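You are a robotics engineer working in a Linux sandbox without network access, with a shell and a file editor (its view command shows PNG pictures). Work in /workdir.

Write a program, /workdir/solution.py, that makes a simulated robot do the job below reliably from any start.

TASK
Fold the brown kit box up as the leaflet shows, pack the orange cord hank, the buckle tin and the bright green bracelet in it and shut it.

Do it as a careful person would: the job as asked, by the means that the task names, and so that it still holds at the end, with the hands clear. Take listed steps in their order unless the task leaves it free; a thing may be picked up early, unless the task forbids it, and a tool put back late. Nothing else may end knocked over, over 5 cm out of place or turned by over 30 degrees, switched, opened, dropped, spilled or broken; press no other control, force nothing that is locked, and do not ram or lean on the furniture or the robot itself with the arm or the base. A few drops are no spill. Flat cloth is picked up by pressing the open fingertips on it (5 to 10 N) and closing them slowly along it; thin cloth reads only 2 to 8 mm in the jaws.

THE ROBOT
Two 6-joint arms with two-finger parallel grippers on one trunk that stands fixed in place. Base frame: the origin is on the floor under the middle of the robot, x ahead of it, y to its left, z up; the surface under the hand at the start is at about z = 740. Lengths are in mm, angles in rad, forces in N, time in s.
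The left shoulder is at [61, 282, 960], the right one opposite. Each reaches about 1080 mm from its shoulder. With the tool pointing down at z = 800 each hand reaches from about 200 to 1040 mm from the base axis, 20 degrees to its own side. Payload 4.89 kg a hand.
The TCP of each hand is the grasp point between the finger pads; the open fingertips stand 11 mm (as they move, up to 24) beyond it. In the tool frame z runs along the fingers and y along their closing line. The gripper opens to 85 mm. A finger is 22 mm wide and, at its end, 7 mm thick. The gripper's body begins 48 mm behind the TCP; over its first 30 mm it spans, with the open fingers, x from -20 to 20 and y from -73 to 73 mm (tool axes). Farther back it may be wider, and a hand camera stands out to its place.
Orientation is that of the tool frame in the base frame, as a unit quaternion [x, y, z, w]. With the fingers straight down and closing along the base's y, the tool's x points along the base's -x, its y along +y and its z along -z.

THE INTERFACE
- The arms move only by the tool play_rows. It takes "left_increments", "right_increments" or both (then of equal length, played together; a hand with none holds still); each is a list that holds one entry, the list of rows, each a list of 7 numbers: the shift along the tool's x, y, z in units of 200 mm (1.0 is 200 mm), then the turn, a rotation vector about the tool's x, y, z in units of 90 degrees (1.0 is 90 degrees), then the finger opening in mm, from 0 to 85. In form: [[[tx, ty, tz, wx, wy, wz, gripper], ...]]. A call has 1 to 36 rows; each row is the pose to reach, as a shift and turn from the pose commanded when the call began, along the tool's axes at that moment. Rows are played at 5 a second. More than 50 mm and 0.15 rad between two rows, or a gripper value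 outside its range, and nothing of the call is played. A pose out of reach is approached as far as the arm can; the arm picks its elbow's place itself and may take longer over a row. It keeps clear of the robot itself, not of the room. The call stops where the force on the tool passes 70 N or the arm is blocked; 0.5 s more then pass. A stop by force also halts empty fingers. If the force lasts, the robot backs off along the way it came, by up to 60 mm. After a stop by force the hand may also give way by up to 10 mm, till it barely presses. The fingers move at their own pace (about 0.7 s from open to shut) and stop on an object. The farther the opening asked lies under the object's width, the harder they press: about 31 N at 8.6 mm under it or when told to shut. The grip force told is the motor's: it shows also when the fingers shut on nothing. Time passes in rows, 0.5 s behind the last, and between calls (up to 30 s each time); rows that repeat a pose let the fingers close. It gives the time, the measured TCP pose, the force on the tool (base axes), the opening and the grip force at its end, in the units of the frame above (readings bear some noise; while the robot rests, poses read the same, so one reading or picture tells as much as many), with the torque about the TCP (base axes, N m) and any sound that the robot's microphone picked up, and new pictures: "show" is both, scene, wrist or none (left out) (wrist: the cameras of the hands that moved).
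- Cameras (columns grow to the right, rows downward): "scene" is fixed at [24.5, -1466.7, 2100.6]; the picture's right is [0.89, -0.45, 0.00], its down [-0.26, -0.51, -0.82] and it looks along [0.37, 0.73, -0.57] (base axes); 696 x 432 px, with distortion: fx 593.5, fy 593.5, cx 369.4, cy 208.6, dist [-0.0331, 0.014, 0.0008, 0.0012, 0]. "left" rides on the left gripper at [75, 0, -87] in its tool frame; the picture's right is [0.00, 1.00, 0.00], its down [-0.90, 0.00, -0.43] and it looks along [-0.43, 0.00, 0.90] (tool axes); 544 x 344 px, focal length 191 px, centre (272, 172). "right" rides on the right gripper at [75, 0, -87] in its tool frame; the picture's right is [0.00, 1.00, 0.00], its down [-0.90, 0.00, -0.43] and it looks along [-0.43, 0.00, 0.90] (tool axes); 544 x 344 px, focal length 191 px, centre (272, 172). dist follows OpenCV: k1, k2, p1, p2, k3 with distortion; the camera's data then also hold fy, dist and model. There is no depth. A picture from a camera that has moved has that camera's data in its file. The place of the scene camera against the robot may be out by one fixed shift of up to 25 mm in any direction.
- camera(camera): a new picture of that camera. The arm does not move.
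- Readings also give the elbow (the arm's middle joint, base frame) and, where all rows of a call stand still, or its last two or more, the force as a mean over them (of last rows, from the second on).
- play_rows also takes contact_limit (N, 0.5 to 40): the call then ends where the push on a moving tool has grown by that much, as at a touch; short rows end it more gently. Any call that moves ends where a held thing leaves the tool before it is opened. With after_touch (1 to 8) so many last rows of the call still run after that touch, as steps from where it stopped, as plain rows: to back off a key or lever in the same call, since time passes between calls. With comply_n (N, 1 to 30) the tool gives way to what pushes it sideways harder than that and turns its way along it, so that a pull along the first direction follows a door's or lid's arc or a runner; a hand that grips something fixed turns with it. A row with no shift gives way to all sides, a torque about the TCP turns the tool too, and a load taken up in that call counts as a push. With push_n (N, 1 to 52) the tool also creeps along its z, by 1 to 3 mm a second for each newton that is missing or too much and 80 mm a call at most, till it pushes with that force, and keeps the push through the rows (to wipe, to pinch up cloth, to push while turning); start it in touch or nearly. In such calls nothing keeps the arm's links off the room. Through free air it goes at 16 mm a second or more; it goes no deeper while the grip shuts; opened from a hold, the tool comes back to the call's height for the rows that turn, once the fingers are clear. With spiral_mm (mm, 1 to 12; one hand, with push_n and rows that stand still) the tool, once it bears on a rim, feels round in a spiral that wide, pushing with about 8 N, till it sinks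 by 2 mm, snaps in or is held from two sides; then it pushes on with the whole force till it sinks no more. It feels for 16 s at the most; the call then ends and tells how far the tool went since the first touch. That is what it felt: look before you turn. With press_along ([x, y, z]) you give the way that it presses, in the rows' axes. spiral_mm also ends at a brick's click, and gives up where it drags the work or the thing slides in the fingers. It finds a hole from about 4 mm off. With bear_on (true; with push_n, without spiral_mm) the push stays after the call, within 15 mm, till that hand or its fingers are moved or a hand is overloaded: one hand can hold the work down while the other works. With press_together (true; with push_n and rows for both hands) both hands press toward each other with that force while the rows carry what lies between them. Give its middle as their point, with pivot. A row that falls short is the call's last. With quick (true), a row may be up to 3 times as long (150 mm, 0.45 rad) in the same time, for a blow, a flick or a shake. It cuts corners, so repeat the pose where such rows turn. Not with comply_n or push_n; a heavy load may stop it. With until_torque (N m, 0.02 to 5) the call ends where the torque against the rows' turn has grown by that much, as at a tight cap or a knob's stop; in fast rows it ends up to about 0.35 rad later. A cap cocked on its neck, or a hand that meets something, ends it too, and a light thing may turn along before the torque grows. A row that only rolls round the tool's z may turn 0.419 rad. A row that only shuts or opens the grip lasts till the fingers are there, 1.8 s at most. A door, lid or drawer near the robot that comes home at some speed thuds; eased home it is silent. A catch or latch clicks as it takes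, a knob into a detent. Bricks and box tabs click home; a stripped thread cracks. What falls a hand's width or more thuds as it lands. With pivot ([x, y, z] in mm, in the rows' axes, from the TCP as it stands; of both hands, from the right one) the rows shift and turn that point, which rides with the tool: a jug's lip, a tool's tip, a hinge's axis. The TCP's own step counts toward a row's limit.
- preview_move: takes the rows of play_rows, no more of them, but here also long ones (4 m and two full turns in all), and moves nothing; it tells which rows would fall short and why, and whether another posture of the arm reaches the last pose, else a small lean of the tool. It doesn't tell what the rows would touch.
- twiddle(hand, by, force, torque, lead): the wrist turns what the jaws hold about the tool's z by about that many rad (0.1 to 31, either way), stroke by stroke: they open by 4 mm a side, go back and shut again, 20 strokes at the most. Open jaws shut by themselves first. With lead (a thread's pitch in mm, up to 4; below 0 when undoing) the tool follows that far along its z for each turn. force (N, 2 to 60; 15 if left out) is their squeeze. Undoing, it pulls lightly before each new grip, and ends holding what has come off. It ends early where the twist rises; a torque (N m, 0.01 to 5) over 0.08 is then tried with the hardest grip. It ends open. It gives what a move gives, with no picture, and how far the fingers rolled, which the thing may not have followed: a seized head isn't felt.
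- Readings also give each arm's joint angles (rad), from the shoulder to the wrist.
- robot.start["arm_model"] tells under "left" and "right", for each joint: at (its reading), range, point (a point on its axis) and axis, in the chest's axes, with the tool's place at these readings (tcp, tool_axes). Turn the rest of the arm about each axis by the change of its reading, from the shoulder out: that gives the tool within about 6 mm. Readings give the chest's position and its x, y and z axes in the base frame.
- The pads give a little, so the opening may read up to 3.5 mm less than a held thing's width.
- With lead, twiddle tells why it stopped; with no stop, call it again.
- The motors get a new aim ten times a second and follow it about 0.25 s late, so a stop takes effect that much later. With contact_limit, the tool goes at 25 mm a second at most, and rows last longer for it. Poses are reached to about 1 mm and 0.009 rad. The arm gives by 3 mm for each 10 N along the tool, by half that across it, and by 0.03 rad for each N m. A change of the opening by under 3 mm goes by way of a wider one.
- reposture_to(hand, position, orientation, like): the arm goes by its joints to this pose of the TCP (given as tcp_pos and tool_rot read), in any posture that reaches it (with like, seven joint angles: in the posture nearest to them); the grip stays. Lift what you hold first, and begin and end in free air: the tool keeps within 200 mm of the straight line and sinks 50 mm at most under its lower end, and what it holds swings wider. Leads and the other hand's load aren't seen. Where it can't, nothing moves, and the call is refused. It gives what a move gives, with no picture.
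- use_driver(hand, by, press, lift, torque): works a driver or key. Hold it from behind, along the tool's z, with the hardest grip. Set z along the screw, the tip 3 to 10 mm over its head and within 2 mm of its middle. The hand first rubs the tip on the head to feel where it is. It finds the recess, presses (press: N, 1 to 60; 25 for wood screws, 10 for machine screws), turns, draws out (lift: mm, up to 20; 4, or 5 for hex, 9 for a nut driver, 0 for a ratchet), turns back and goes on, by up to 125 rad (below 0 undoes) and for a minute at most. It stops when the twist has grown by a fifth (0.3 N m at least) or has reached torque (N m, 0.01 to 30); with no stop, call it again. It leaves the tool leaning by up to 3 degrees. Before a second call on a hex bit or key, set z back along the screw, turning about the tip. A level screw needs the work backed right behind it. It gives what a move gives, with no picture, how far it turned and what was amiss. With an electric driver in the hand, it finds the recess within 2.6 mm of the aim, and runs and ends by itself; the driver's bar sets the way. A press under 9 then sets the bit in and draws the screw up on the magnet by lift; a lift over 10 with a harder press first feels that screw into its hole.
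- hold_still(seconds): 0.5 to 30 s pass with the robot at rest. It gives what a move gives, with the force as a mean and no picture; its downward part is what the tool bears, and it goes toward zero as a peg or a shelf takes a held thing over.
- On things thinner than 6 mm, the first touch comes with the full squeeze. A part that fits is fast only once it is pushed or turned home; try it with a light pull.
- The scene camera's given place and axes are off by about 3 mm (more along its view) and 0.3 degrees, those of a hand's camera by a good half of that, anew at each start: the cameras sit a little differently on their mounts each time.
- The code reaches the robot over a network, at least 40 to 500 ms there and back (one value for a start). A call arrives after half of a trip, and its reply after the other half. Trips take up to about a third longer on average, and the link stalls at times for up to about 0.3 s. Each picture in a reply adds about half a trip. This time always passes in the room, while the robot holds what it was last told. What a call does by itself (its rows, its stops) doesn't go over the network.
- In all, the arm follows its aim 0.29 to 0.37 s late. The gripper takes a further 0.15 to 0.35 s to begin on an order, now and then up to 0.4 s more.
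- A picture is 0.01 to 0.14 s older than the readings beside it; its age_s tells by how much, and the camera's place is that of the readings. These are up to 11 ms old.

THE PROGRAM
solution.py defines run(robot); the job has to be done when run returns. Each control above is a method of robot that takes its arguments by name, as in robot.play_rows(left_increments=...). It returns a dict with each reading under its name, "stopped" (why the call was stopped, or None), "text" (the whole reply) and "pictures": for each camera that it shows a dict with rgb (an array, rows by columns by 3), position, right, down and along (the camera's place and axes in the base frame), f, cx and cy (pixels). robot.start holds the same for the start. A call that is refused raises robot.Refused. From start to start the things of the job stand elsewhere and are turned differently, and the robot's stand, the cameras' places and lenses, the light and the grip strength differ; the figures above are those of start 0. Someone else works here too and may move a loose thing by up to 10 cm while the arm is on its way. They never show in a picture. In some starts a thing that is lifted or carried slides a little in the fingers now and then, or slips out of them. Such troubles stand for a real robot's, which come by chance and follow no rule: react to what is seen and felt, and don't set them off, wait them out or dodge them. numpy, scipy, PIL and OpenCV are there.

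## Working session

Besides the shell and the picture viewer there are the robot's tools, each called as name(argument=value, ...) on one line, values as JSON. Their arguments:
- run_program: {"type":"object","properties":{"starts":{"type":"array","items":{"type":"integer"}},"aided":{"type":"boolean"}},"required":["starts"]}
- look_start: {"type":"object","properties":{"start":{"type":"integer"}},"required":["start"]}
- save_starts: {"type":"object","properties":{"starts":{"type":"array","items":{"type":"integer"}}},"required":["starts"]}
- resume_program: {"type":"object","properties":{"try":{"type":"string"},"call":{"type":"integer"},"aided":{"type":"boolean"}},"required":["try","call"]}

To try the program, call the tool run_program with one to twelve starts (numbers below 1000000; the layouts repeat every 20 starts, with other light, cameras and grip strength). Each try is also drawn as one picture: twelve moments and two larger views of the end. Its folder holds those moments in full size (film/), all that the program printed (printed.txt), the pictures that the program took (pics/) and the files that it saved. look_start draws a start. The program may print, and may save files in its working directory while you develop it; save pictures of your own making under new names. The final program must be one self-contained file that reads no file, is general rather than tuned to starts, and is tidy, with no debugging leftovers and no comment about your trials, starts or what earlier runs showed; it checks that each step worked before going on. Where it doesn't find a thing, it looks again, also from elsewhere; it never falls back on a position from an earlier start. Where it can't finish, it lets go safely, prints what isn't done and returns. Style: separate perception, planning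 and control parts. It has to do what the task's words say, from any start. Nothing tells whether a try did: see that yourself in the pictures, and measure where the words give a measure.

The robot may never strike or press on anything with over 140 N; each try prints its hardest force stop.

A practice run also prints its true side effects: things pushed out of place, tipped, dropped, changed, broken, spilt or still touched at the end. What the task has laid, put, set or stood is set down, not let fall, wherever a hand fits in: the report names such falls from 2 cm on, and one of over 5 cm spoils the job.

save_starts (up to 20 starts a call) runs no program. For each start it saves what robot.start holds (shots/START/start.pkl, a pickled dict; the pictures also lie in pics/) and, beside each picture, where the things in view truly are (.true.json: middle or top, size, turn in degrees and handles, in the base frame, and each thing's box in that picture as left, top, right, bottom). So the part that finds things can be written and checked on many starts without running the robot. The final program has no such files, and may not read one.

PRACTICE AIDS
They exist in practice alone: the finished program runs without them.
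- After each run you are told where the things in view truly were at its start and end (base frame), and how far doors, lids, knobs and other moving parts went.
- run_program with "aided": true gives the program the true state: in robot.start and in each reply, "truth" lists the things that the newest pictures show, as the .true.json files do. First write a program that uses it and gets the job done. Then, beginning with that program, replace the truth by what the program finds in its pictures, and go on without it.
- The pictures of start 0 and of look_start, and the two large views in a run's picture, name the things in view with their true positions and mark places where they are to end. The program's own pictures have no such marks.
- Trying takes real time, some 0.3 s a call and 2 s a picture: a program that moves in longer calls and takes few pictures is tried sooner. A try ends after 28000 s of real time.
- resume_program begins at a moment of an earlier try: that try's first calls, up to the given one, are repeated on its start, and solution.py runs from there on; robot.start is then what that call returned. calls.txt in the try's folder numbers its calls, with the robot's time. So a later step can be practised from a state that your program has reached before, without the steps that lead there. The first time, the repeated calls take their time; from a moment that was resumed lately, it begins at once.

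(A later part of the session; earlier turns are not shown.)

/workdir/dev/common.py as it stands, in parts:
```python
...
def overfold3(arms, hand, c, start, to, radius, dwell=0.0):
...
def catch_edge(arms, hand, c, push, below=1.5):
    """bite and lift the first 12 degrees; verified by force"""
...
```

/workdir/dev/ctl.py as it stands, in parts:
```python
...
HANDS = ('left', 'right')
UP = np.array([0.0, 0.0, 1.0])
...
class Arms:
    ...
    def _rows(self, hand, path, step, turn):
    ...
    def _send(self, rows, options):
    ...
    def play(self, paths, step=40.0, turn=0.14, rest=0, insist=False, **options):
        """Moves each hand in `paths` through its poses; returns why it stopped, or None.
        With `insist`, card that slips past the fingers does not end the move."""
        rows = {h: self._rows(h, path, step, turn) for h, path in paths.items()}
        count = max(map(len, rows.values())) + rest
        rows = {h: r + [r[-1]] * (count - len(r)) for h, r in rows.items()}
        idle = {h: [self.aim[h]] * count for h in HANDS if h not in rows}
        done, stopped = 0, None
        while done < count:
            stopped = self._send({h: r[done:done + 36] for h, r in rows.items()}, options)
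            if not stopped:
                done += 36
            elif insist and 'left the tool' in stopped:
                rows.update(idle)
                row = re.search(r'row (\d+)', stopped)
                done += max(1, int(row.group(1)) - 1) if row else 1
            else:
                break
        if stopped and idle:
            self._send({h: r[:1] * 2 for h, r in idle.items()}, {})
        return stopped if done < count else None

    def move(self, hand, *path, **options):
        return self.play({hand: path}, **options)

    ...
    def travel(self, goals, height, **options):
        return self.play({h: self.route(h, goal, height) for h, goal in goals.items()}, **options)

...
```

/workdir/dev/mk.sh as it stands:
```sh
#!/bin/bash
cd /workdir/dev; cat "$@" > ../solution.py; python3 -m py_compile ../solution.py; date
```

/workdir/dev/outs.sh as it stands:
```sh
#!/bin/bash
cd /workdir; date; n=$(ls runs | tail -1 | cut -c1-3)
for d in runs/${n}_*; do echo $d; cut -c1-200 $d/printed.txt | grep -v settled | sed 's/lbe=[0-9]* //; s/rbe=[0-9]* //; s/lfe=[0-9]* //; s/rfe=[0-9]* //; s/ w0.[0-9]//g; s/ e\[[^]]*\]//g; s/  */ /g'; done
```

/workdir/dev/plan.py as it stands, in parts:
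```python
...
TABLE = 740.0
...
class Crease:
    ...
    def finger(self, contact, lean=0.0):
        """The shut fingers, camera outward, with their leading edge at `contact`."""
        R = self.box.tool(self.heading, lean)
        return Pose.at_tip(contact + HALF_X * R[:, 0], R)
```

```bash
cd /workdir/dev; wc -l common.py; cat e14.py; grep -n "^def " common.py
```

```text
415 common.py
def run(robot):
    arms = Arms(robot); DBG.seen(robot.start, 0)
    b = DBG.T['box']; box = Box(b['centre'], b['yaw'] + 90, TABLE)
    DBG.quiet=True
    for _ in range(3):
        drag(arms, box, Box([678, 0], 90 * box.flip, TABLE))
        box = truebox(arms, box.front); pass
        if abs(box.origin[0]-678)<8 and abs(wrap(box.heading-90*box.flip))<3: break
    F, L = box.front, box.back
    arms.travel({L: park(box, L)}, TABLE + 110)
    hold2(arms, box, F, 0, -28, 40)
    for su in (-1, 1):
        lift(arms, L, Crease(box, (su * 86.5, 30), 90 - 90 * su, 47), below=3 if su<0 else 0.7)
        overfold3(arms, L, Crease(box, (su * 86.5, 40), 90 - 90 * su, 47), 28, 152, 36, 6)
    box=truebox(arms,F); pass
    for su in (1, -1): ear2(arms, L, box, su, 1)
    arms.travel({F: park(box, F)}, TABLE + 110)
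    hold2(arms, box, L, 0, 40, 45)
    box=truebox(arms,L); pass
    for su in (1, -1): ear2(arms, F, box, su, -1)
    DBG.quiet=False; front_lift(arms, box); arms.look(L); DBG.ang('rest'); DBG.quiet=True
    roll_in(arms, box)
    box=truebox(arms,L); DBG.ang('locked')
    if DBG.now['front wall']['now']<80: return
    arms.travel({L: park(box, L)}, TABLE + 130)
    hold2(arms, box, F, 0, 155, 40, lean=33, height=130)
    for su in (-1, 1):
        lift(arms, L, Crease(box, (su * 82, 205), 90 - 90 * su, 39), below=3 if su<0 else 0.7)
        overfold3(arms, L, Crease(box, (su * 82, 220), 90 - 90 * su, 39), 28, 160, 30, 6)
    c=Crease(box,(0,266.6),90,39.4)
    lift(arms,L,c); overfold3(arms,L,c,28,118,30,6)
    arms.travel({L: park(box, L)}, TABLE + 130)
    box=truebox(arms,F); DBG.quiet=False
    close_lid(arms,box)
1:def truebox(arms, cam):
8:def pressing(pose, newtons):
11:def holder(box, hand, u, v, z=CARD, lean=28):
15:def hold(arms, box, hand, u, v, newtons=40):
22:def park(box, hand):
26:def drag(arms, box, target):
36:def lift(arms, hand, c, to=58, push=15.0, below=0.7):
51:def overfold(arms, hand, c, start, to, height):
64:def ear(arms, hand, box, su, sv, to=128, side=84):
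76:def resync(arms, hand):
80:def reach_of(opening):
83:def pinch(box, outer, inner):
89:def inner_point(phi, r):
93:def overfold2(arms, hand, c, start, to, radius, dwell=10):
103:def hold2(arms, box, hand, u, v, newtons, lean=35, height=110):
107:def front_roll(arms, box):
132:def overfold3(arms, hand, c, start, to, radius, dwell=0.0):
152:def ear2(arms, hand, box, su, sv, gap=12, wide=62):
167:def pinch2(box, upper, s, lam):
170:def ear2(arms, hand, box, su, sv, gap=14, wide=62, dwell=3):
187:def bite_edge(arms, hand, c, push, below=0.7):
199:def front_roll(arms, box):
219:def roll_in(arms, box):
234:def front_lift(arms, box):
243:def close_lid(arms, box):
263:def roll_in(arms, box):
281:def lid_point(box, bw, lid, r, off=1.5):
284:def close_lid(arms, box):
320:def close_lid(arms, box):
351:def catch_edge(arms, hand, c, push, below=1.5):
368:def lift(arms, hand, c, to=58, push=15.0, below=1.5):
372:def front_lift(arms, box):
380:def on_lid(lid, r):
383:def close_lid(arms, box):
```

```bash
cd /workdir/dev; sed -n '1,14p;22,35p;80,92p;103,106p;132,151p;167,186p;263,283p;351,415p' common.py
```

```text
def truebox(arms, cam):
    arms.look(cam); b = DBG.T['box']; 
    yaw = b['yaw']
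    if 'lid' in DBG.now and 'front wall' in DBG.now and abs(DBG.now['lid']['now'])<2 and abs(DBG.now['front wall']['now'])<2:
        d = np.array(DBG.now['lid']['centre']) - DBG.now['front wall']['centre']; yaw = np.degrees(np.arctan2(d[1], d[0])) - 90
    return Box(b['centre'], yaw + 90, TABLE)

def pressing(pose, newtons):
    return pose.moved(-UP * GIVE * newtons)

def holder(box, hand, u, v, z=CARD, lean=28):
    R = box.tool(90 if hand == box.front else 270, -lean)
    return Pose.at_tip(box.point(u, v, z) - HALF_X * R[:, 0] * -1 + 0, R) 

def park(box, hand):
    s = 1 if hand == 'left' else -1
    return Pose([620, 330 * s, 980], tool_axes(180))

def drag(arms, box, target):
    def spots(b): return {b.front: holder(b, b.front, 0, -100, lean=15), b.back: holder(b, b.back, 0, 230, lean=15)}
    s = spots(box)
    arms.travel({h: p.moved(UP * 15) for h, p in s.items()}, TABLE + 110)
    arms.play({h: [p.moved(UP * 3), pressing(p, 20)] for h, p in s.items()}, step=4, rest=2); DBG.rep(arms, 'press', box)
    n = 16
    steps = [spots(Box(box.origin + (target.origin - box.origin) * i / n, box.heading + wrap(target.heading - box.heading) * i / n, TABLE)) for i in range(1, n + 1)]
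    arms.play({h: [pressing(q[h], 20) for q in steps] for h in s}, rest=2); DBG.rep(arms, 'dragged', target)
    arms.play({h: [steps[-1][h].moved(UP * 10), steps[-1][h].moved(UP * 150)] for h in s}, step=20)

def reach_of(opening):
    s = sind(-5.4) + opening / 2 / 57.15
    return TIP - 57.15 * (cosd(5.4) - np.sqrt(1 - s * s))
def pinch(box, outer, inner):
    outer, inner = np.array(outer, float), np.array(inner, float)
    d = inner - outer; s = float(np.linalg.norm(d)); lam = np.degrees(np.arctan2(d[1], d[0]))
    R = box.tool(180, 0, lam)
    mid = box.point(0, *(outer + inner) / 2)
    return Pose(mid - reach_of(s) * R[:, 2], R, s)
def inner_point(phi, r):
    a2=min(phi,90)
    h = np.array([-76.5 + 6.8 * sind(a2), 48.5 + 6.8 * cosd(a2)])
    return h + r * np.array([sind(phi), cosd(phi)]) + 1.5 * np.array([-cosd(phi), sind(phi)])
def hold2(arms, box, hand, u, v, newtons, lean=35, height=110):
    p = holder(box, hand, u, v, lean=lean)
    arms.travel({hand: p.moved(UP * 15)}, TABLE + height)
    arms.move(hand, p.moved(UP * 3), pressing(p, newtons), step=4, rest=2); arms.bear({hand: UP * newtons})
def overfold3(arms, hand, c, start, to, radius, dwell=0.0):
    path = [c.finger(c.point(c.length + 8, 0, -3))] if start < 45 else []
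    if start < 45:
        drop = c.length * sind(72) - 0.62 * radius
        for a in np.linspace(start, 72, 5):
            p = c.point(c.length, a, CARD / 2) - UP * drop; p[2] = max(p[2], c.box.origin[2] + 4)
            path.append(c.finger(p))
    else:
        arms.travel({hand: c.finger(c.point(radius + 6, 40, CARD / 2))}, TABLE + 70)
    path.append(c.finger(c.point(0.65 * radius, 90, CARD / 2)))
    path += [c.finger(c.point(np.interp(a, [90, 130], [0.65 * radius, radius]), a, CARD / 2)) for a in np.linspace(105, to, 7)]
    arms.move(hand, *path, step=8, rest=1)
    for _ in range(3):
        e = path[-1].p - arms.measured(hand).p
        if abs(e[2]) < 0.7: break
        arms.move(hand, arms.aim[hand].moved(1.2 * e), rest=1)
    if dwell: arms.robot.hold_still(seconds=dwell); DBG.n += 1
    DBG.rep(arms, 'over', c.box); DBG.quiet or arms.look(hand); DBG.ang()
    arms.move(hand, *[c.finger(c.point(radius, a, CARD / 2)) for a in np.linspace(to, 110, 4)], c.finger(c.point(radius+5, 45, CARD)), c.finger(c.point(radius+5, 45, CARD) + UP * 60), step=15, show='wrist'); DBG.ang('free')

def pinch2(box, upper, s, lam):
    upper = np.array(upper, float)
    return pinch(box, upper - s * np.array([cosd(lam), sind(lam)]), upper)
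def ear2(arms, hand, box, su, sv, gap=14, wide=62, dwell=3):
    R = box.tool(90 * sv)
    def inner(u, v, z, opening=wide):
        return Pose(box.point(su * (u + opening / 2), sv * v, z + reach_of(opening)), R, opening)
    def at(a, r, z, sway):
        off = CARD / 2 + HALF_X * abs(sind(a)) + 7 * abs(cosd(a))
        return Pose.at_tip(box.point(su * (87 - r * sind(a) + off * cosd(a)), sv * (73.3 + r * cosd(a) + off * sind(a)), z), box.tool(90 * sv, 0, -su * sv * sway))
    sw = 15 if su > 0 else 22
    arms.travel({hand: at(-55, 38, 12, sw)}, TABLE + 75)
    sweep = [at(a, np.interp(a, [-45, 20], [38, 40]), np.interp(a, [40, 100], [12, 24]), np.interp(a, [40, 85], [sw, 0])) for a in np.linspace(-45, 85, 10)]
    st = arms.move(hand, *sweep, step=10, contact_limit=12, insist=True, show='wrist'); DBG.rep(arms, 'ear', box); DBG.ang()
    if st: 
        arms.move(hand, arms.aim[hand].moved(UP*70)); return
    arms.move(hand, inner(48, 89, 24, 20), inner(48, 89, 24, 40), inner(48, 89, 24), inner(48, 89, 24), inner(48, 89, 24), inner(50, 70, 30), inner(52, 48, 30), step=10, insist=True)
    arms.move(hand, *[inner(np.interp(o, [gap, 35, wide], [87.5 - gap, 56, 52]), 48, 26, o) for o in (50, 35, 22, gap)], step=4, rest=5*dwell, insist=True, show='wrist'); DBG.rep(arms, 'squeezed', box); DBG.ang()
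    arms.move(hand, arms.aim[hand].moved(UP*30), arms.aim[hand].moved(UP*70), step=12, insist=True, show='wrist'); DBG.ang('free')

def roll_in(arms, box):
    F,L=box.front,box.back
    def see(tag):
        DBG.rep(arms,tag,box); DBG.quiet or arms.look(L); DBG.ang()
    up=np.array([-45,62.5]); lo=np.array([-82,27.])
    arms.travel({F:pinch2(box,(-190,30),22,44)},TABLE+80)
    path=[pinch2(box,(-140,40),30,44)]+[pinch(box,lo+d,up+d) for d in ([-50,-10],[-20,-4],[0,0])]
    arms.move(F,*path,step=10,insist=True)
    path=[pinch(box,[v,z],inner_point(phi,r)) for phi,r,z,v in ((90,32,24,-80),(120,33,18,-79),(140,36,12,-79))]
    path.append(pinch(box,[-78,11],[-48,11]))
    arms.move(F,*path,step=4,turn=0.06,rest=2,insist=True); see('low'); print('width',arms.width(F))
    for s,z in ((24,11.5),(18,13),(12,15),(0,18),(0,22),(0,26)):
        arms.move(F,pinch(box,[-78,z],[-78+max(s,10),z]).gripping(s),step=1.0,rest=1,insist=True); see('s%d'%s)
        if arms.width(F)<11: break
    arms.move(F,arms.aim[F].gripping(16),rest=2,insist=True); see('loose')
    arms.move(F,arms.aim[F].gripping(30),rest=3,insist=True); see('open')
    arms.move(F,arms.aim[F].moved(UP*80),insist=True); see('off')

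def lid_point(box, bw, lid, r, off=1.5):
    t = bw + lid
    return box.point(0, 76.5 + 47.2 * cosd(bw) + r * cosd(t) + off * sind(t), 1.5 + 47.2 * sind(bw) + r * sind(t) - off * cosd(t))
def catch_edge(arms, hand, c, push, below=1.5):
    """bite and lift the first 12 degrees; verified by force"""
    for attempt in range(3):
        edge = c.point(c.length, 0, CARD / 2 + below)
        arms.travel({hand: c.finger(edge + c.out * 9 + UP * 12)}, TABLE + (110 if attempt == 0 else 15))
        bite = push * 0.36
        arms.move(hand, c.finger(edge + c.out * 7), c.finger(edge + c.out * 3), c.finger(edge - c.out * bite), step=3, rest=3)
        for _ in range(3):
            f = arms.force(hand) @ c.out; print('   bite %.1f' % bite, c.box.axes.T @ arms.force(hand), c.box.local(arms.measured(hand).tip))
            if f > push - 2: break
            bite += min((push - f) * 0.4, 3)
            arms.move(hand, c.finger(edge - c.out * bite), step=3, rest=3)
        a = np.degrees(np.arcsin(10 / c.length))
        arms.move(hand, *[c.finger(c.point(c.length - bite, x, CARD / 2) - UP * below) for x in (a / 2, a)], step=2, rest=3)
        print('   caught', c.box.axes.T @ arms.force(hand))
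        if arms.force(hand) @ c.out > 3: return bite, a
    raise Setback('edge')
def lift(arms, hand, c, to=58, push=15.0, below=1.5):
    bite, a0 = catch_edge(arms, hand, c, push, max(below, 1.5))
    arms.move(hand, *[c.finger(c.point(c.length - bite, a, CARD / 2) - UP * max(below, 1.5)) for a in np.linspace(a0, to, 9)[1:]])
    arms.move(hand, c.finger(c.point(c.length + 12, to, 0)), c.finger(c.point(c.length + 12, 25, 0)), step=10)
def front_lift(arms, box):
    F,L=box.front,box.back
    c = Crease(box, (0, -76.5), 270, 98.5)
    bite, a0 = catch_edge(arms, F, c, 14)
    path=[c.finger(c.point(c.length - bite, a, CARD / 2) - UP * 1.5) for a in np.linspace(a0, 55, 9)[1:]]
    path+=[c.finger(box.point(0,v,z)) for v,z in ((-110,80),(-78,78))]
    arms.move(F,*path,step=12,rest=12); DBG.rep(arms,'lifted',box); DBG.quiet or arms.look(L); DBG.ang()
    arms.move(F,c.finger(box.point(0,-185,80)),step=25)
def on_lid(lid, r):
    t = 90 + lid
    return np.array([76.5 + r * cosd(t) + 1.5 * sind(t), 48.7 + r * sind(t) - 1.5 * cosd(t)])
def close_lid(arms, box):
    F,L=box.front,box.back
    def see(tag, cam=None):
        DBG.rep(arms,tag,box); arms.look(cam or F); DBG.ang()
    p=Pose.at_tip(box.point(0,-71,50.5),box.tool(270))
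    arms.travel({F:p.moved(UP*15)},TABLE+110)
    arms.move(F,p.moved(UP*3),pressing(p,30),step=3,rest=2)
    c=Crease(box,(0,76.5),90,191.6)
    R2=box.tool(90,-35)
    p2=Pose.at_tip(box.point(0,-75,50)+HALF_X*R2[:,0],R2)
    arms.travel({F:p2.moved(UP*15)},TABLE+90)
    arms.move(F,p2.moved(UP*3),pressing(p2,30),step=4,rest=2); see('hold')
    box=truebox(arms,F)
    bite,a0=catch_edge(arms,L,c,9)
    arms.move(L,*[c.finger(c.point(c.length-np.interp(a,[0,30,85],[bite,3.5,3.5]),a,CARD/2)-UP*0.7) for a in np.linspace(a0,90,14)[1:]],step=15,rest=12); see('lift')
    arms.move(L,*[c.finger(c.point(c.length+r,a,CARD/2)) for a,r in ((75,0),(60,10),(45,40))],step=25)
    def upper(v,z,s,lam): return pinch(box,[v,z],[v+s*cosd(lam),z-s*sind(lam)])
    arms.travel({L:upper(250,75,40,58)},TABLE+140); see('free')
    arms.move(L,upper(200,80,45,58),upper(140,85,60,60),upper(95,93,72,64),pinch(box,on_lid(20,45),[88,26]),pinch(box,on_lid(33,47),[78.5,24]),step=10,rest=2,insist=True); see('upright')
    arms.move(L,pinch(box,on_lid(48,52),[78.5,28]),step=4,turn=0.05,rest=2,insist=True); see('48')
    R=box.tool(90,-10)
    def pusher(v,z): return Pose.at_tip(box.point(0,v,z)-HALF_X*R[:,0],R)
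    arms.move(F,p2.moved(UP*6),p2.moved(UP*10+box.way(0,-35)),pusher(-100,66),step=10,rest=1); see('away')
    arms.move(L,pinch(box,on_lid(66,58),[78.5,36]),step=4,turn=0.05,rest=2,insist=True); see('66')
    arms.move(F,pusher(-84,66),pusher(-73,59),pusher(-63,56),step=2,rest=2); see('tuck')
    for lid in (72,78,82):
        arms.move(L,pinch(box,on_lid(lid,60),[78.5,36]),step=2,turn=0.03,rest=2,insist=True); see('lid %d'%lid)
    arms.move(F,pusher(-95,58),step=5,rest=1); see('out')
    arms.move(F,pusher(-95,95),pusher(-40,95),pusher(-40,78),step=12)
    arms.move(F,pusher(-40,52),step=2,rest=15); see('press')
    arms.move(L,arms.aim[L].moved(box.way(0,60,80)),step=10,insist=True); see('back off')
    arms.move(F,pusher(-40,65),pusher(-120,140),step=6,rest=10); see('free'); see('free L',L)
    arms.robot.hold_still(seconds=30); see('later'); see('later', 'scene')
```

```bash
cd /workdir; ls runs | tail -5; ls runs/027*/ ; cat shots/4/pics/000_left.true.json | head -c 3000
```

```text
024_start4
025_start4
026_start2
026_start4
027_start4
calls.txt
film
film.png
pics
printed.txt
solution.py
{"time_s": 0.0, "things": [{"name": "brown kit box", "centre": [810.0, -25.0, 741.0], "size": [173.0, 153.0, 3.0], "yaw": 7.0, "tilt": 0, "foot_top_z": [740.0, 743.0], "box": [170, 197, 246, 255]}, {"name": "orange cord hank", "centre": [893.0, 331.0, 750.0], "size": [104.0, 29.0, 20.0], "yaw": -47.0, "tilt": 0, "foot_top_z": [740.0, 760.0], "box": [328, 248, 352, 267]}, {"name": "brown kit box inside", "top": [809.0, -24.0, 743.0], "size": [146.0, 116.0], "yaw": 7.0}, {"name": "buckle tin", "centre": [967.0, -237.0, 749.0], "size": [50.0, 50.0, 19.0], "yaw": -52.0, "tilt": 0, "foot_top_z": [740.0, 759.0]}, {"name": "bright green bracelet", "centre": [784.0, -339.0, 749.0], "size":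 [70.0, 64.0, 18.0], "yaw": -34.0, "tilt": 0, "foot_top_z": [740.0, 758.0], "box": [66, 210, 98, 234]}, {"name": "brown kit box left lid wing", "centre": [686.0, 159.0, 741.0], "handles": [[672.0, 168.0, 741.0]], "moves": "turns", "axis": [-0.12, 0.99, 0.0], "pivot": [704.0, 158.0, 741.0], "now": 0.0, "shut_open": [90.0, 0.0], "box": [255, 176, 311, 197]}, {"name": "brown kit box left back ear", "centre": [688.0, 60.0, 741.0], "handles": [[695.0, 81.0, 741.0]], "moves": "turns", "axis": [0.99, 0.12, 0.0], "pivot": [691.0, 34.0, 741.0], "now": 0.0, "shut_open": [90.0, 0.0], "box": [227, 179, 253, 197]}, {"name": "brown kit box left side", "centre": [700.0, -39.0, 741.0], "moves": "turns", "axis": [-0.12, 0.99, 0.0], "pivot": [724.0, -36.0, 741.0], "now": 0.0, "shut_open": [90.0, 0.0], "box": [163, 180, 231, 204]}, {"name": "brown kit box lid", "centre": [785.0, 168.0, 741.0], "moves": "turns", "axis": [0.99, 0.12, 0.0], "pivot": [794.0, 97.0, 741.0], "now": 0.0, "shut_open": [90.0, 0.0], "box": [252, 190, 316, 248]}, {"name": "brown kit box lid flap", "centre": [774.0, 258.0, 741.0], "handles": [[773.0, 270.0, 741.0]], "moves": "turns", "axis": [0.99, 0.12, 0.0], "pivot": [776.0, 239.0, 741.0], "now": 0.0, "shut_open": [90.0, 0.0], "box": [314, 192, 331, 242]}, {"name": "brown kit box back wall", "centre": [797.0, 74.0, 741.0], "moves": "turns", "axis": [0.99, 0.12, 0.0], "pivot": [800.0, 51.0, 741.0], "now": -0.0, "shut_open": [90.0, 0.0], "box": [232, 195, 263, 251]}, {"name": "brown kit box left front ear", "centre": [713.0, -141.0, 741.0], "handles": [[725.0, -162.0, 741.0]], "moves": "turns", "axis": [-0.99, -0.12, 0.0], "pivot": [709.0, -112.0, 741.0], "now": -0.0, "shut_open": [90.0, 0.0], "box": [141, 188, 170, 206]}]}
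```

```bash
cd /workdir/dev; python3 - <<'E'
s=open('common.py').read()
s=s.replace('''def catch_edge(arms, hand, c, push, below=1.5):''','''def catch_edge(arms, hand, c, push, below=1.5, clear=9):''')
s=s.replace('''        arms.travel({hand: c.finger(edge + c.out * 9 + UP * 12)}, TABLE + (110 if attempt == 0 else 15))
        bite = push * 0.36
        arms.move(hand, c.finger(edge + c.out * 7), ''','''        arms.travel({hand: c.finger(edge + c.out * clear + UP * 12)}, TABLE + (110 if attempt == 0 else 15))
        bite = push * 0.36
        arms.move(hand, c.finger(edge + c.out * (clear - 2)), ''')
s=s.replace("bite,a0=catch_edge(arms,L,c,9)","bite,a0=catch_edge(arms,L,c,11,clear=36)")
open('common.py','w').write(s)
s=open('e14.py').read()
s=s.replace("overfold3(arms,L,c,28,118,30,6)","overfold3(arms,L,c,28,105,30,6)")
open('e14.py','w').write(s)
E
./mk.sh ctl.py dbg.py plan.py common.py e14.py
```

```text
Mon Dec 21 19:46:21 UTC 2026
```

run_program(starts=[4,2], aided=true)

```text
start 4: the program crashed; ended at 239 s after 78 calls; force stops 0; side effects: kit box is still touched; kit box front is still touched; kit box inner is still touched; picture: runs/028_start4/film.png
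truly, at the start (base frame, mm): brown kit box middle [810.0, -25.0, 741.0], turned 7.0 degrees; orange cord hank middle [893.0, 331.0, 750.0], turned -47.0 degrees; brown kit box inside top [809.0, -24.0, 743.0], turned 7.0 degrees; buckle tin middle [967.0, -237.0, 749.0], turned -52.0 degrees; bright green bracelet middle [784.0, -339.0, 749.0], turned -34.0 degrees; brown kit box left lid wing middle [686.0, 159.0, 741.0], turned to 0.0 degrees (shut 90.0, open 0.0); brown kit box left back ear middle [688.0, 60.0, 741.0], turned to 0.0 degrees (shut 90.0, open 0.0); brown kit box left side middle [700.0, -39.0, 741.0], turned to 0.0 degrees (shut 90.0, open 0.0); brown kit box lid middle [785.0, 168.0, 741.0], turned to 0.0 degrees (shut 90.0, open 0.0); brown kit box lid flap middle [774.0, 258.0, 741.0], turned to 0.0 degrees (shut 90.0, open 0.0); brown kit box back wall middle [797.0, 74.0, 741.0], turned to -0.0 degrees (shut 90.0, open 0.0); brown kit box left front ear middle [713.0, -141.0, 741.0], turned to -0.0 degrees (shut 90.0, open 0.0)
truly, at the end (base frame, mm): brown kit box middle [678.0, -1.0, 741.0], turned 0.0 degrees; orange cord hank middle [893.0, 331.0, 750.0], turned -47.0 degrees; brown kit box inside top [678.0, 1.0, 743.0], turned 0.0 degrees; buckle tin middle [967.0, -237.0, 749.0], turned -52.0 degrees; bright green bracelet middle [784.0, -339.0, 749.0], turned -34.0 degrees; brown kit box wall top middle [677.0, -74.0, 788.0], turned to 97.5 degrees (shut 90.0, open 0.0); brown kit box inner wall middle [677.0, -57.0, 769.0], turned to 46.4 degrees (shut 90.0, open 0.0); brown kit box front wall middle [677.0, -77.0, 765.0], turned to 90.0 degrees (shut 90.0, open 0.0); brown kit box right front ear middle [734.0, -73.0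, 764.0], turned to 92.1 degrees (shut 90.0, open 0.0); brown kit box left front ear middle [621.0, -72.0, 764.0], turned to 92.1 degrees (shut 90.0, open 0.0); brown kit box back wall middle [678.0, 100.0, 742.0], turned to 0.1 degrees (shut 90.0, open 0.0); brown kit box right back ear middle [738.0, 71.0, 764.0], turned to 93.7 degrees (shut 90.0, open 0.0); brown kit box left back ear middle [619.0, 72.0, 764.0], turned to 92.6 degrees (shut 90.0, open 0.0); brown kit box right side middle [764.0, -1.0, 765.0], turned to 91.6 degrees (shut 90.0, open 0.0); brown kit box left side middle [592.0, 0.0, 765.0], turned to 91.6 degrees (shut 90.0, open 0.0); brown kit box lid middle [679.0, 195.0, 742.0], turned to -0.1 degrees (shut 90.0, open 0.0)
truly, parts that move: brown kit box left lid wing turns from 90 (shut) to 0 (open) degrees: 0 at the start, 0 to 0.3 on the way, 0.3 at the end; brown kit box left back ear turns from 90 (shut) to 0 (open) degrees: 0 at the start, -50.6 to 163.5 on the way, 92.6 at the end; brown kit box left side turns from 90 (shut) to 0 (open) degrees: 0 at the start, -0.5 to 152.3 on the way, 91.6 at the end; brown kit box lid turns from 90 (shut) to 0 (open) degrees: 0 at the start, -0.2 to 0.3 on the way, -0.1 at the end; brown kit box lid flap turns from 90 (shut) to 0 (open) degrees: 0 at the start, 0 to 0.4 on the way, 0.4 at the end; brown kit box back wall turns from 90 (shut) to 0 (open) degrees: -0 at the start, -0.4 to 0.3 on the way, 0.1 at the end; brown kit box left front ear turns from 90 (shut) to 0 (open) degrees: -0 at the start, -50.7 to 163.8 on the way, 92.1 at the end; brown kit box front wall turns from 90 (shut) to 0 (open) degrees: -0 at the start, -0 to 90.8 on the way, 90 at the end
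   bite 5.4 [-11.7  -1.4   1.6] [-144.2   30.4   -2.8]
   bite 6.7 [-15.    0.7   3.1] [-143.3   31.    -2.9]
   caught [-13.3   0.3  -1. ]
   bite 5.4 [14.   2.2  0.1] [144.6  31.1   0.3]
   caught [13.   1.1 -0.9]
   >> 56  [] stopped in row 3 (right hand): the held thing left the tool; the c
      settled by [ 1.  -0.1  0.1] [-0.3  0.4 -0.2]
   >> 63  [] stopped in row 3 (right hand): the held thing left the tool; the c
      settled by [0.  0.1 0.1] [ 0.   0.2 -0.2]
   bite 5.0 [ -0.7 -12.8   4.6] [  -0.1 -186.1   -0.1]
   caught [  0.6 -11.9   0.7]
#69 lifted t223.7 | l tip[ 2.4 32.8  8.6] e[ 5.2  1.6 20.6] F[ 4.5  0.6 45.8] w0.0 | r tip[  0.  -89.6  79. ] e[ 0.  -0.6  1. ] F[ 0.6 -1.8  2. ] w0.0
#70  fw=51 iw=12 lbe=93 lfe=96 ls=90 rbe=94 rfe=96 rs=91 wt=63 [677.0, 0.0, 741.0] y0.0 t0
#72 rest fw=24 lbe=93 lfe=96 ls=90 rbe=94 rfe=96 rs=91 wt=33 [677.0, 0.0, 741.0] y0.0 t0
   >> 75  [] stopped in row 14 (right hand): the held thing left the tool; the 
      settled by [0.1 0.1 0. ] [0.2 0.  0.2]
Traceback (most recent call last):
  File "solution.py", line 675, in run
    roll_in(arms, box)
    ~~~~~~~^^^^^^^^^^^
  File "solution.py", line 511, in roll_in
    arms.move(F,*path,step=4,turn=0.06,rest=2,insist=True); see('low'); print('width',arms.width(F))
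    ~~~~~~~~~^^^^^^^^^^^^^^^^^^^^^^^^^^^^^^^^^^^^^^^^^^^^^
  File "solution.py", line 141, in move
    return self.play({hand: path}, **options)
           ~~~~~~~~~^^^^^^^^^^^^^^^^^^^^^^^^^
  File "solution.py", line 127, in play
    stopped = self._send({h: r[done:done + 36] for h, r in rows.items()}, options)
  File "solution.py", line 103, in _send
    self.last = self.robot.play_rows(**increments, **options)
                ~~~~~~~~~~~~~~~~~~~~^^^^^^^^^^^^^^^^^^^^^^^^^
Refused: row 1 steps farther than a row can; nothing moved

start 2: the program crashed; ended at 239 s after 84 calls; force stops 0; side effects: kit box is still touched; kit box front is still touched; kit box inner is still touched; picture: runs/028_start2/film.png
truly, at the start (base frame, mm): brown kit box middle [811.0, -11.0, 741.0], turned 20.0 degrees; orange cord hank middle [910.0, 491.0, 750.0], turned -25.0 degrees; brown kit box inside top [810.0, -9.0, 743.0], turned 20.0 degrees; buckle tin middle [721.0, -263.0, 749.0], turned 91.0 degrees; bright green bracelet middle [912.0, -328.0, 749.0], turned 156.0 degrees; brown kit box lid flap middle [711.0, 257.0, 741.0], turned to 0.0 degrees (shut 90.0, open 0.0); brown kit box lid middle [743.0, 172.0, 741.0], turned to 0.0 degrees (shut 90.0, open 0.0); brown kit box left lid wing middle [648.0, 140.0, 741.0], turned to 0.0 degrees (shut 90.0, open 0.0); brown kit box right lid wing middle [835.0, 210.0, 741.0], turned to 0.0 degrees (shut 90.0, open 0.0); brown kit box back wall middle [776.0, 83.0, 741.0], turned to -0.0 degrees (shut 90.0, open 0.0); brown kit box left back ear middle [673.0, 44.0, 741.0], turned to 0.0 degrees (shut 90.0, open 0.0); brown kit box right back ear middle [879.0, 121.0, 741.0], turned to 0.0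 degrees (shut 90.0, open 0.0); brown kit box left front ear middle [744.0, -145.0, 741.0], turned to -0.0 degrees (shut 90.0, open 0.0); brown kit box left side middle [708.0, -49.0, 741.0], turned to 0.0 degrees (shut 90.0, open 0.0); brown kit box inner wall middle [865.0, -155.0, 741.0], turned to 0.0 degrees (shut 90.0, open 0.0); brown kit box right side middle [914.0, 28.0, 741.0], turned to 0.0 degrees (shut 90.0, open 0.0)
truly, at the end (base frame, mm): brown kit box middle [681.0, -1.0, 741.0], turned 0.0 degrees; orange cord hank middle [910.0, 491.0, 750.0], turned -25.0 degrees; brown kit box inside top [681.0, 1.0, 743.0], turned 0.0 degrees; buckle tin middle [721.0, -263.0, 749.0], turned 91.0 degrees; bright green bracelet middle [912.0, -328.0, 749.0], turned 156.0 degrees; brown kit box wall top middle [681.0, -76.0, 788.0], turned to 96.8 degrees (shut 90.0, open 0.0); brown kit box inner wall middle [681.0, -58.0, 770.0], turned to 46.5 degrees (shut 90.0, open 0.0); brown kit box front wall middle [681.0, -78.0, 765.0], turned to 88.2 degrees (shut 90.0, open 0.0); brown kit box left front ear middle [624.0, -75.0, 765.0], turned to 89.5 degrees (shut 90.0, open 0.0); brown kit box right front ear middle [738.0, -74.0, 764.0], turned to 89.6 degrees (shut 90.0, open 0.0); brown kit box back wall middle [681.0, 99.0, 741.0], turned to 0.0 degrees (shut 90.0, open 0.0); brown kit box right back ear middle [740.0, 71.0, 764.0], turned to 92.5 degrees (shut 90.0, open 0.0); brown kit box left back ear middle [621.0, 71.0, 765.0], turned to 92.9 degrees (shut 90.0, open 0.0); brown kit box right side middle [767.0, -1.0, 765.0], turned to 91.5 degrees (shut 90.0, open 0.0); brown kit box left side middle [595.0, -1.0, 765.0], turned to 90.6 degrees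 (shut 90.0, open 0.0); brown kit box lid middle [680.0, 194.0, 742.0], turned to -0.0 degrees (shut 90.0, open 0.0)
truly, parts that move: brown kit box lid flap turns from 90 (shut) to 0 (open) degrees: 0 at the start, 0 to 0.2 on the way, 0.2 at the end; brown kit box lid turns from 90 (shut) to 0 (open) degrees: 0 at the start, -0.4 to 0.2 on the way, -0 at the end; brown kit box left lid wing turns from 90 (shut) to 0 (open) degrees: 0 at the start, 0 to 0.3 on the way, 0.2 at the end; brown kit box right lid wing turns from 90 (shut) to 0 (open) degrees: 0 at the start, 0 to 0.2 on the way, 0.2 at the end; brown kit box back wall turns from 90 (shut) to 0 (open) degrees: -0 at the start, -0.3 to 0.4 on the way, 0 at the end; brown kit box left back ear turns from 90 (shut) to 0 (open) degrees: 0 at the start, -56.4 to 163.4 on the way, 92.9 at the end; brown kit box right back ear turns from 90 (shut) to 0 (open) degrees: 0 at the start, -68.4 to 162.7 on the way, 92.5 at the end; brown kit box left front ear turns from 90 (shut) to 0 (open) degrees: -0 at the start, -56.4 to 163.7 on the way, 89.5 at the end
   bite 5.4 [-9.4 -0.8  1.6] [-144.5   30.2   -2. ]
   bite 7.7 [-16.9   2.4   3.4] [-143.6   30.3   -2.3]
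   caught [-14.    1.9  -1.2]
   bite 5.4 [15.2  1.8  1.9] [144.2  31.2   0. ]
   caught [13.   1.  -1.6]
   >> 61  [] stopped in row 9 (right hand): the held thing left the tool; the c
      settled by [0.4 0.2 0. ] [ 0.3 -0.3  0.2]
   bite 5.0 [ -0.8 -16.5   4.7] [  -1.1 -186.     0. ]
   caught [  2.1 -13.1   0.8]
#73 lifted t222.8 | l tip[ 0.7 32.5  8.6] e[ 4.   1.5 19.6] F[ 1.7  1.9 42.3] w0.0 | r tip[ -1.6 -89.8  78.3] e[-1.6 -0.8  0.3] F[ 0.8 -1.9  1.8] w0.0
#74  fw=51 iw=12 lbe=93 lfe=93 ls=90 rbe=93 rfe=94 rs=92 wt=63 [679.0, 0.0, 741.0] y0.0 t0
#76 rest fw=24 lbe=93 lfe=93 ls=90 rbe=93 rfe=94 rs=92 wt=33 [679.0, 0.0, 741.0] y0.0 t0
   >> 79  [] stopped in row 12 (right hand): the held thing left the tool; the 
      settled by [ 0.2 -0.1 -0.1] [ 0.1 -0.2  1.1]
   >> 81  [] stopped in row 3 (right hand): the held thing left the tool; the c
      settled by [ 0.3 -0.1 -0.1] [ 0.2 -0.1  0.4]
Traceback (most recent call last):
  File "solution.py", line 675, in run
    roll_in(arms, box)
    ~~~~~~~^^^^^^^^^^^
  File "solution.py", line 511, in roll_in
    arms.move(F,*path,step=4,turn=0.06,rest=2,insist=True); see('low'); print('width',arms.width(F))
    ~~~~~~~~~^^^^^^^^^^^^^^^^^^^^^^^^^^^^^^^^^^^^^^^^^^^^^
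  File "solution.py", line 141, in move
    return self.play({hand: path}, **options)
           ~~~~~~~~~^^^^^^^^^^^^^^^^^^^^^^^^^
  File "solution.py", line 127, in play
    stopped = self._send({h: r[done:done + 36] for h, r in rows.items()}, options)
  File "solution.py", line 103, in _send
    self.last = self.robot.play_rows(**increments, **options)
                ~~~~~~~~~~~~~~~~~~~~^^^^^^^^^^^^^^^^^^^^^^^^^
Refused: row 1 steps farther than a row can; nothing moved
```

```bash
cd /workdir; tail -6 runs/028_start4/calls.txt | cut -c1-330; echo; tail -7 runs/028_start2/calls.txt | cut -c1-330
```

```text
72 225.8 s play_rows
73 226.0 s camera
74 230.1 s play_rows
75 234.2 s play_rows
76 237.5 s play_rows
77 239.0 s hold_still

77 224.7 s camera
78 228.7 s play_rows
79 232.6 s play_rows
80 235.5 s play_rows
81 236.9 s hold_still
82 237.9 s play_rows
83 239.4 s hold_still
```

```bash
cd /workdir/dev; python3 - <<'E'
s=open('ctl.py').read()
a=s.index("        idle = {h: [self.aim[h]] * count")
b=s.index("    def move(self, hand")
s=s[:a]+'''        idle = {h: self.aim[h] for h in HANDS if h not in rows}
        while True:
            stopped = self._send({h: r[:36] for h, r in rows.items()}, options)
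            if stopped and not (insist and 'left the tool' in stopped):
                if idle:
                    self._send({h: [pose] * 2 for h, pose in idle.items()}, {})
                return stopped
            row = re.search(r'row (\\d+)', stopped or '')
            done = 36 if not stopped else max(1, int(row.group(1)) - 1) if row else 1
            rows = {h: r[done:] or (r[-1:] if stopped else []) for h, r in rows.items()}
            count = max(map(len, rows.values()))
            if not count:
                return None
            if stopped:
                rows.update({h: [pose] * count for h, pose in idle.items()})
            bridges = {h: self._rows(h, r[:1], 25.0 if h in idle else 2 * step, 0.14) for h, r in rows.items()}
            longest = max(map(len, bridges.values()))
            rows = {h: b + b[-1:] * (longest - len(b)) + rows[h][1:] for h, b in bridges.items()}

'''+s[b:]
s=s.replace("25.0 if h in idle else 2 * step","25.0 if h in idle else min(45.0, 2 * step)")
open('ctl.py','w').write(s)
E
./mk.sh ctl.py dbg.py plan.py common.py e14.py
```

```text
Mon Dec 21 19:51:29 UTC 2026
```

run_program(starts=[4], aided=true)

```text
start 4: the program ran to its end; ended at 503 s after 167 calls; force stops 0; side effects: none; picture: runs/029_start4/film.png
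truly, at the start (base frame, mm): brown kit box middle [810.0, -25.0, 741.0], turned 7.0 degrees; orange cord hank middle [893.0, 331.0, 750.0], turned -47.0 degrees; brown kit box inside top [809.0, -24.0, 743.0], turned 7.0 degrees; buckle tin middle [967.0, -237.0, 749.0], turned -52.0 degrees; bright green bracelet middle [784.0, -339.0, 749.0], turned -34.0 degrees; brown kit box left lid wing middle [686.0, 159.0, 741.0], turned to 0.0 degrees (shut 90.0, open 0.0); brown kit box left back ear middle [688.0, 60.0, 741.0], turned to 0.0 degrees (shut 90.0, open 0.0); brown kit box left side middle [700.0, -39.0, 741.0], turned to 0.0 degrees (shut 90.0, open 0.0); brown kit box lid middle [785.0, 168.0, 741.0], turned to 0.0 degrees (shut 90.0, open 0.0); brown kit box lid flap middle [774.0, 258.0, 741.0], turned to 0.0 degrees (shut 90.0, open 0.0); brown kit box back wall middle [797.0, 74.0, 741.0], turned to -0.0 degrees (shut 90.0, open 0.0); brown kit box left front ear middle [713.0, -141.0, 741.0], turned to -0.0 degrees (shut 90.0, open 0.0)
truly, at the end (base frame, mm): brown kit box middle [672.0, -187.0, 741.0], turned 0.0 degrees; orange cord hank middle [893.0, 331.0, 750.0], turned -47.0 degrees; brown kit box inside top [672.0, -186.0, 743.0], turned 0.0 degrees; buckle tin middle [967.0, -237.0, 749.0], turned -52.0 degrees; bright green bracelet middle [784.0, -339.0, 749.0], turned -34.0 degrees; brown kit box lid flap middle [671.0, 68.0, 829.0], turned to 59.2 degrees (shut 90.0, open 0.0); brown kit box right back ear middle [731.0, -115.0, 764.0], turned to 91.8 degrees (shut 90.0, open 0.0); brown kit box lid middle [671.0, 1.0, 781.0], turned to 10.9 degrees (shut 90.0, open 0.0); brown kit box left back ear middle [612.0, -116.0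, 765.0], turned to 93.7 degrees (shut 90.0, open 0.0); brown kit box back wall middle [672.0, -88.0, 747.0], turned to 12.9 degrees (shut 90.0, open 0.0); brown kit box right lid wing middle [752.0, -4.0, 798.0], turned to 93.8 degrees (shut 90.0, open 0.0); brown kit box left lid wing middle [591.0, -4.0, 798.0], turned to 94.1 degrees (shut 90.0, open 0.0); brown kit box right side middle [758.0, -187.0, 765.0], turned to 91.3 degrees (shut 90.0, open 0.0); brown kit box wall top middle [672.0, -261.0, 788.0], turned to 93.8 degrees (shut 90.0, open 0.0); brown kit box left side middle [585.0, -188.0, 765.0], turned to 90.4 degrees (shut 90.0, open 0.0); brown kit box inner wall middle [672.0, -257.0, 765.0], turned to 85.3 degrees (shut 90.0, open 0.0)
truly, parts that move: brown kit box left lid wing turns from 90 (shut) to 0 (open) degrees: 0 at the start, -0.7 to 159.4 on the way, 94.1 at the end; brown kit box left back ear turns from 90 (shut) to 0 (open) degrees: 0 at the start, -59.4 to 165.2 on the way, 93.7 at the end; brown kit box left side turns from 90 (shut) to 0 (open) degrees: 0 at the start, -0.7 to 154.8 on the way, 90.4 at the end; brown kit box lid turns from 90 (shut) to 0 (open) degrees: 0 at the start, -0.2 to 25.3 on the way, 10.9 at the end; brown kit box lid flap turns from 90 (shut) to 0 (open) degrees: 0 at the start, 0 to 100.9 on the way, 59.2 at the end; brown kit box back wall turns from 90 (shut) to 0 (open) degrees: -0 at the start, -0.2 to 15.1 on the way, 12.9 at the end; brown kit box left front ear turns from 90 (shut) to 0 (open) degrees: -0 at the start, -59.4 to 165.9 on the way, 89.6 at the end; brown kit box front wall turns from 90 (shut) to 0 (open) degrees: -0 at the start, -0 to 90.7 on the way, 89.4 at the end
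.1 -0.4 -1. ] F[ 0.5 -0.2  0.1] w0.0
#149  bw=14 iw=85 lbe=94 llw=94 ls=90 lid=11 lf=59 rbe=92 rlw=94 rs=91 wt=94 [672.0, -182.0, 741.0] y0.0 t0
#150 lid 78 t446.3 | l tip[ 0.1 46.  43.5] e[0.1 0.5 0.5] F[ 0.2 -0.2  0.1] w65.8 | r tip[  0.2 -74.2  53.1] e[ 0.1 -0.3 -1. ] F[-0.1 -0.1 -0.1] w0.0
#151  bw=13 iw=85 lbe=94 llw=94 ls=90 lid=11 lf=59 rbe=92 rlw=94 rs=91 wt=94 [672.0, -185.0, 741.0] y0.0 t0
#152 lid 82 t448.5 | l tip[ 0.4 45.6 41.8] e[0.4 0.  0.8] F[-0.1  0.  -0.3] w65.8 | r tip[  0.2 -74.3  53.1] e[ 0.1 -0.4 -1. ] F[-0.   0.1  0.1] w0.0
#153  bw=13 iw=85 lbe=94 llw=94 ls=90 lid=11 lf=59 rbe=92 rlw=94 rs=91 wt=94 [672.0, -187.0, 741.0] y0.0 t0
#154 out t451.2 | l tip[ 0.6 45.7 41.9] e[0.5 0.1 0.9] F[ 0.9  0.1 -0.1] w65.8 | r tip[  -0.1 -105.3   55.2] e[-0.2  0.6 -0.9] F[0.9 0.3 0.7] w0.0
#155  bw=13 iw=85 lbe=94 llw=94 ls=90 lid=11 lf=59 rbe=92 rlw=94 rs=91 wt=94 [672.0, -187.0, 741.0] y0.0 t0
#157 press t461.0 | l tip[ 0.6 45.7 41.9] e[0.5 0.1 0.9] F[ 0.  -0.1  0. ] w65.8 | r tip[ -0.6 -51.6  49.7] e[-0.7 -0.7 -0.4] F[0.1 0.  0. ] w0.0
#158  bw=13 iw=85 lbe=94 llw=94 ls=90 lid=11 lf=59 rbe=92 rlw=94 rs=91 wt=94 [672.0, -187.0, 741.0] y0.0 t0
#159 back off t464.1 | l tip[  0.4 104.9 121.4] e[ 0.3 -0.7  0.4] F[-0.5  0.3  0.6] w66.4 | r tip[ -0.5 -51.5  49.7] e[-0.6 -0.6 -0.4] F[ 1.   0.3 -0.7] w0.0
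#160  bw=13 iw=85 lbe=94 llw=94 ls=90 lid=11 lf=59 rbe=92 rlw=94 rs=91 wt=94 [672.0, -187.0, 741.0] y0.0 t0
#161 free t471.6 | l tip[  0.3 104.7 121.3] e[ 0.2 -0.9  0.3] F[-0.   0.1 -0.1] w66.4 | r tip[   0.3 -130.5  137.8] e[ 0.2  0.4 -0.3] F[-0.  -0.2  0.4] w0.0
#162  bw=13 iw=85 lbe=94 llw=94 ls=90 lid=11 lf=59 rbe=92 rlw=94 rs=91 wt=94 [672.0, -187.0, 741.0] y0.0 t0
#162 free L t471.6 | l tip[  0.3 104.7 121.3] e[ 0.2 -0.9  0.3] F[-0.   0.1 -0.1] w66.4 | r tip[   0.3 -130.5  137.8] e[ 0.2  0.4 -0.3] F[-0.  -0.2  0.4] w0.0
#163  bw=13 iw=85 lbe=94 llw=94 ls=90 lid=11 lf=59 rbe=92 rlw=94 rs=91 wt=94 [672.0, -187.0, 741.0] y0.0 t0
#163 later t471.6 | l tip[  0.3 104.7 121.3] e[ 0.2 -0.9  0.3] F[-0.   0.1 -0.1] w66.4 | r tip[   0.3 -130.5  137.8] e[ 0.2  0.4 -0.3] F[-0.  -0.2  0.4] w0.0
#164  bw=13 iw=85 lbe=94 llw=94 ls=90 lid=11 lf=59 rbe=92 rlw=94 rs=91 wt=94 [672.0, -187.0, 741.0] y0.0 t0
#164 later t471.6 | l tip[  0.3 104.7 121.3] e[ 0.2 -0.9  0.3] F[-0.   0.1 -0.1] w66.4 | r tip[   0.3 -130.5  137.8] e[ 0.2  0.4 -0.3] F[-0.  -0.2  0.4] w0.0
#165  bw=13 iw=85 lbe=94 llw=94 ls=90 lid=11 lf=59 rbe=92 rlw=94 rs=91 wt=94 [672.0, -187.0, 741.0] y0.0 t0
```

```bash
cd /workdir; dev/outs.sh | sed -n '/locked/,/48 t/p'
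```

```text
#85 locked fw=90 iw=101 ls=91 rs=92 wt=78 [679.0, 0.0, 741.0] y0.0 t0
 bite 5.4 [-17.1 2.6 4. ] [-134.1 205.5 -3.7]
 caught [-14.9 2.5 -1.2]
 bite 5.4 [10.1 -0.8 1.5] [130.5 205.2 -0.1]
 bite 7.3 [13.5 0.8 2.5] [129.9 205.8 -0.2]
 caught [13.3 1.7 -1.5]
 bite 5.4 [-1.3 12.2 3.7] [ 0.2 316.7 0. ]
 bite 6.5 [-0.4 15.2 3.6] [ 0.2 316.7 0. ]
 caught [ 0.6 14.7 -0.7]
 >> 121 ['heard: click, click'] 
#123 hold t386.3 | l tip[-55.9 331.2 214.8] F[0.2 0.2 0.2] | r tip[ -0.6 -66.4 55.6] F[-6.1 -0.1 24.5]
#124 fw=89 iw=90 ls=90 lf=59 rs=91 wt=89 [675.0, -1.0, 742.0] y0.0 t0
 bite 4.0 [-1.9 8.6 9.5] [ 0.5 278.4 1.6]
 bite 4.9 [-2. 10.5 9.3] [ 0.5 278.2 1.6]
 caught [0. 8. 0.4]
#131 lift t410.5 | l tip[ 0.4 90.3 188.6] F[0.4 0.6 0.4] | r tip[ 1.3 -65.5 55.6] F[-2.1 -1. 24.2]
#132 fw=90 iw=90 llw=94 ls=90 lid=25 lf=51 rlw=94 rs=91 wt=89 [676.0, -2.0, 742.0] y1.0 t0
 >> 134 [] stopped in row 14 (left hand): the arm was blocked; the commanded 
#136 free t419.6 | l tip[ -4. 247.4 146.9] F[ 0.1 -0.1 0. ] w39.9 | r tip[ 2. -65.1 55.4] F[-3.2 0.8 30.9]
#137 fw=89 iw=90 llw=94 ls=90 lid=9 lf=51 rlw=94 rs=91 wt=90 [676.0, -1.0, 742.0] y1.0 t0
#138 upright t426.5 | l tip[ 0.4 57.9 54. ] F[ 0.2 0. -0.2] w70.1 | r tip[ 0.3 -65.2 41.8] F[0.2 0.3 0.2]
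#139 bw=12 iw=85 llw=94 ls=90 lid=10 lf=60 rlw=94 rs=91 wt=94 [673.0, -144.0, 742.0] y0.0 t0
#140 48 t428.9 | l tip[ 0.4 52.4 52.9] F[-0.5 0.3 -0. ] w70.1 | r tip[ 0.3 -65.2 41.8] F[ 0.2 -0.2 -0.1]
```

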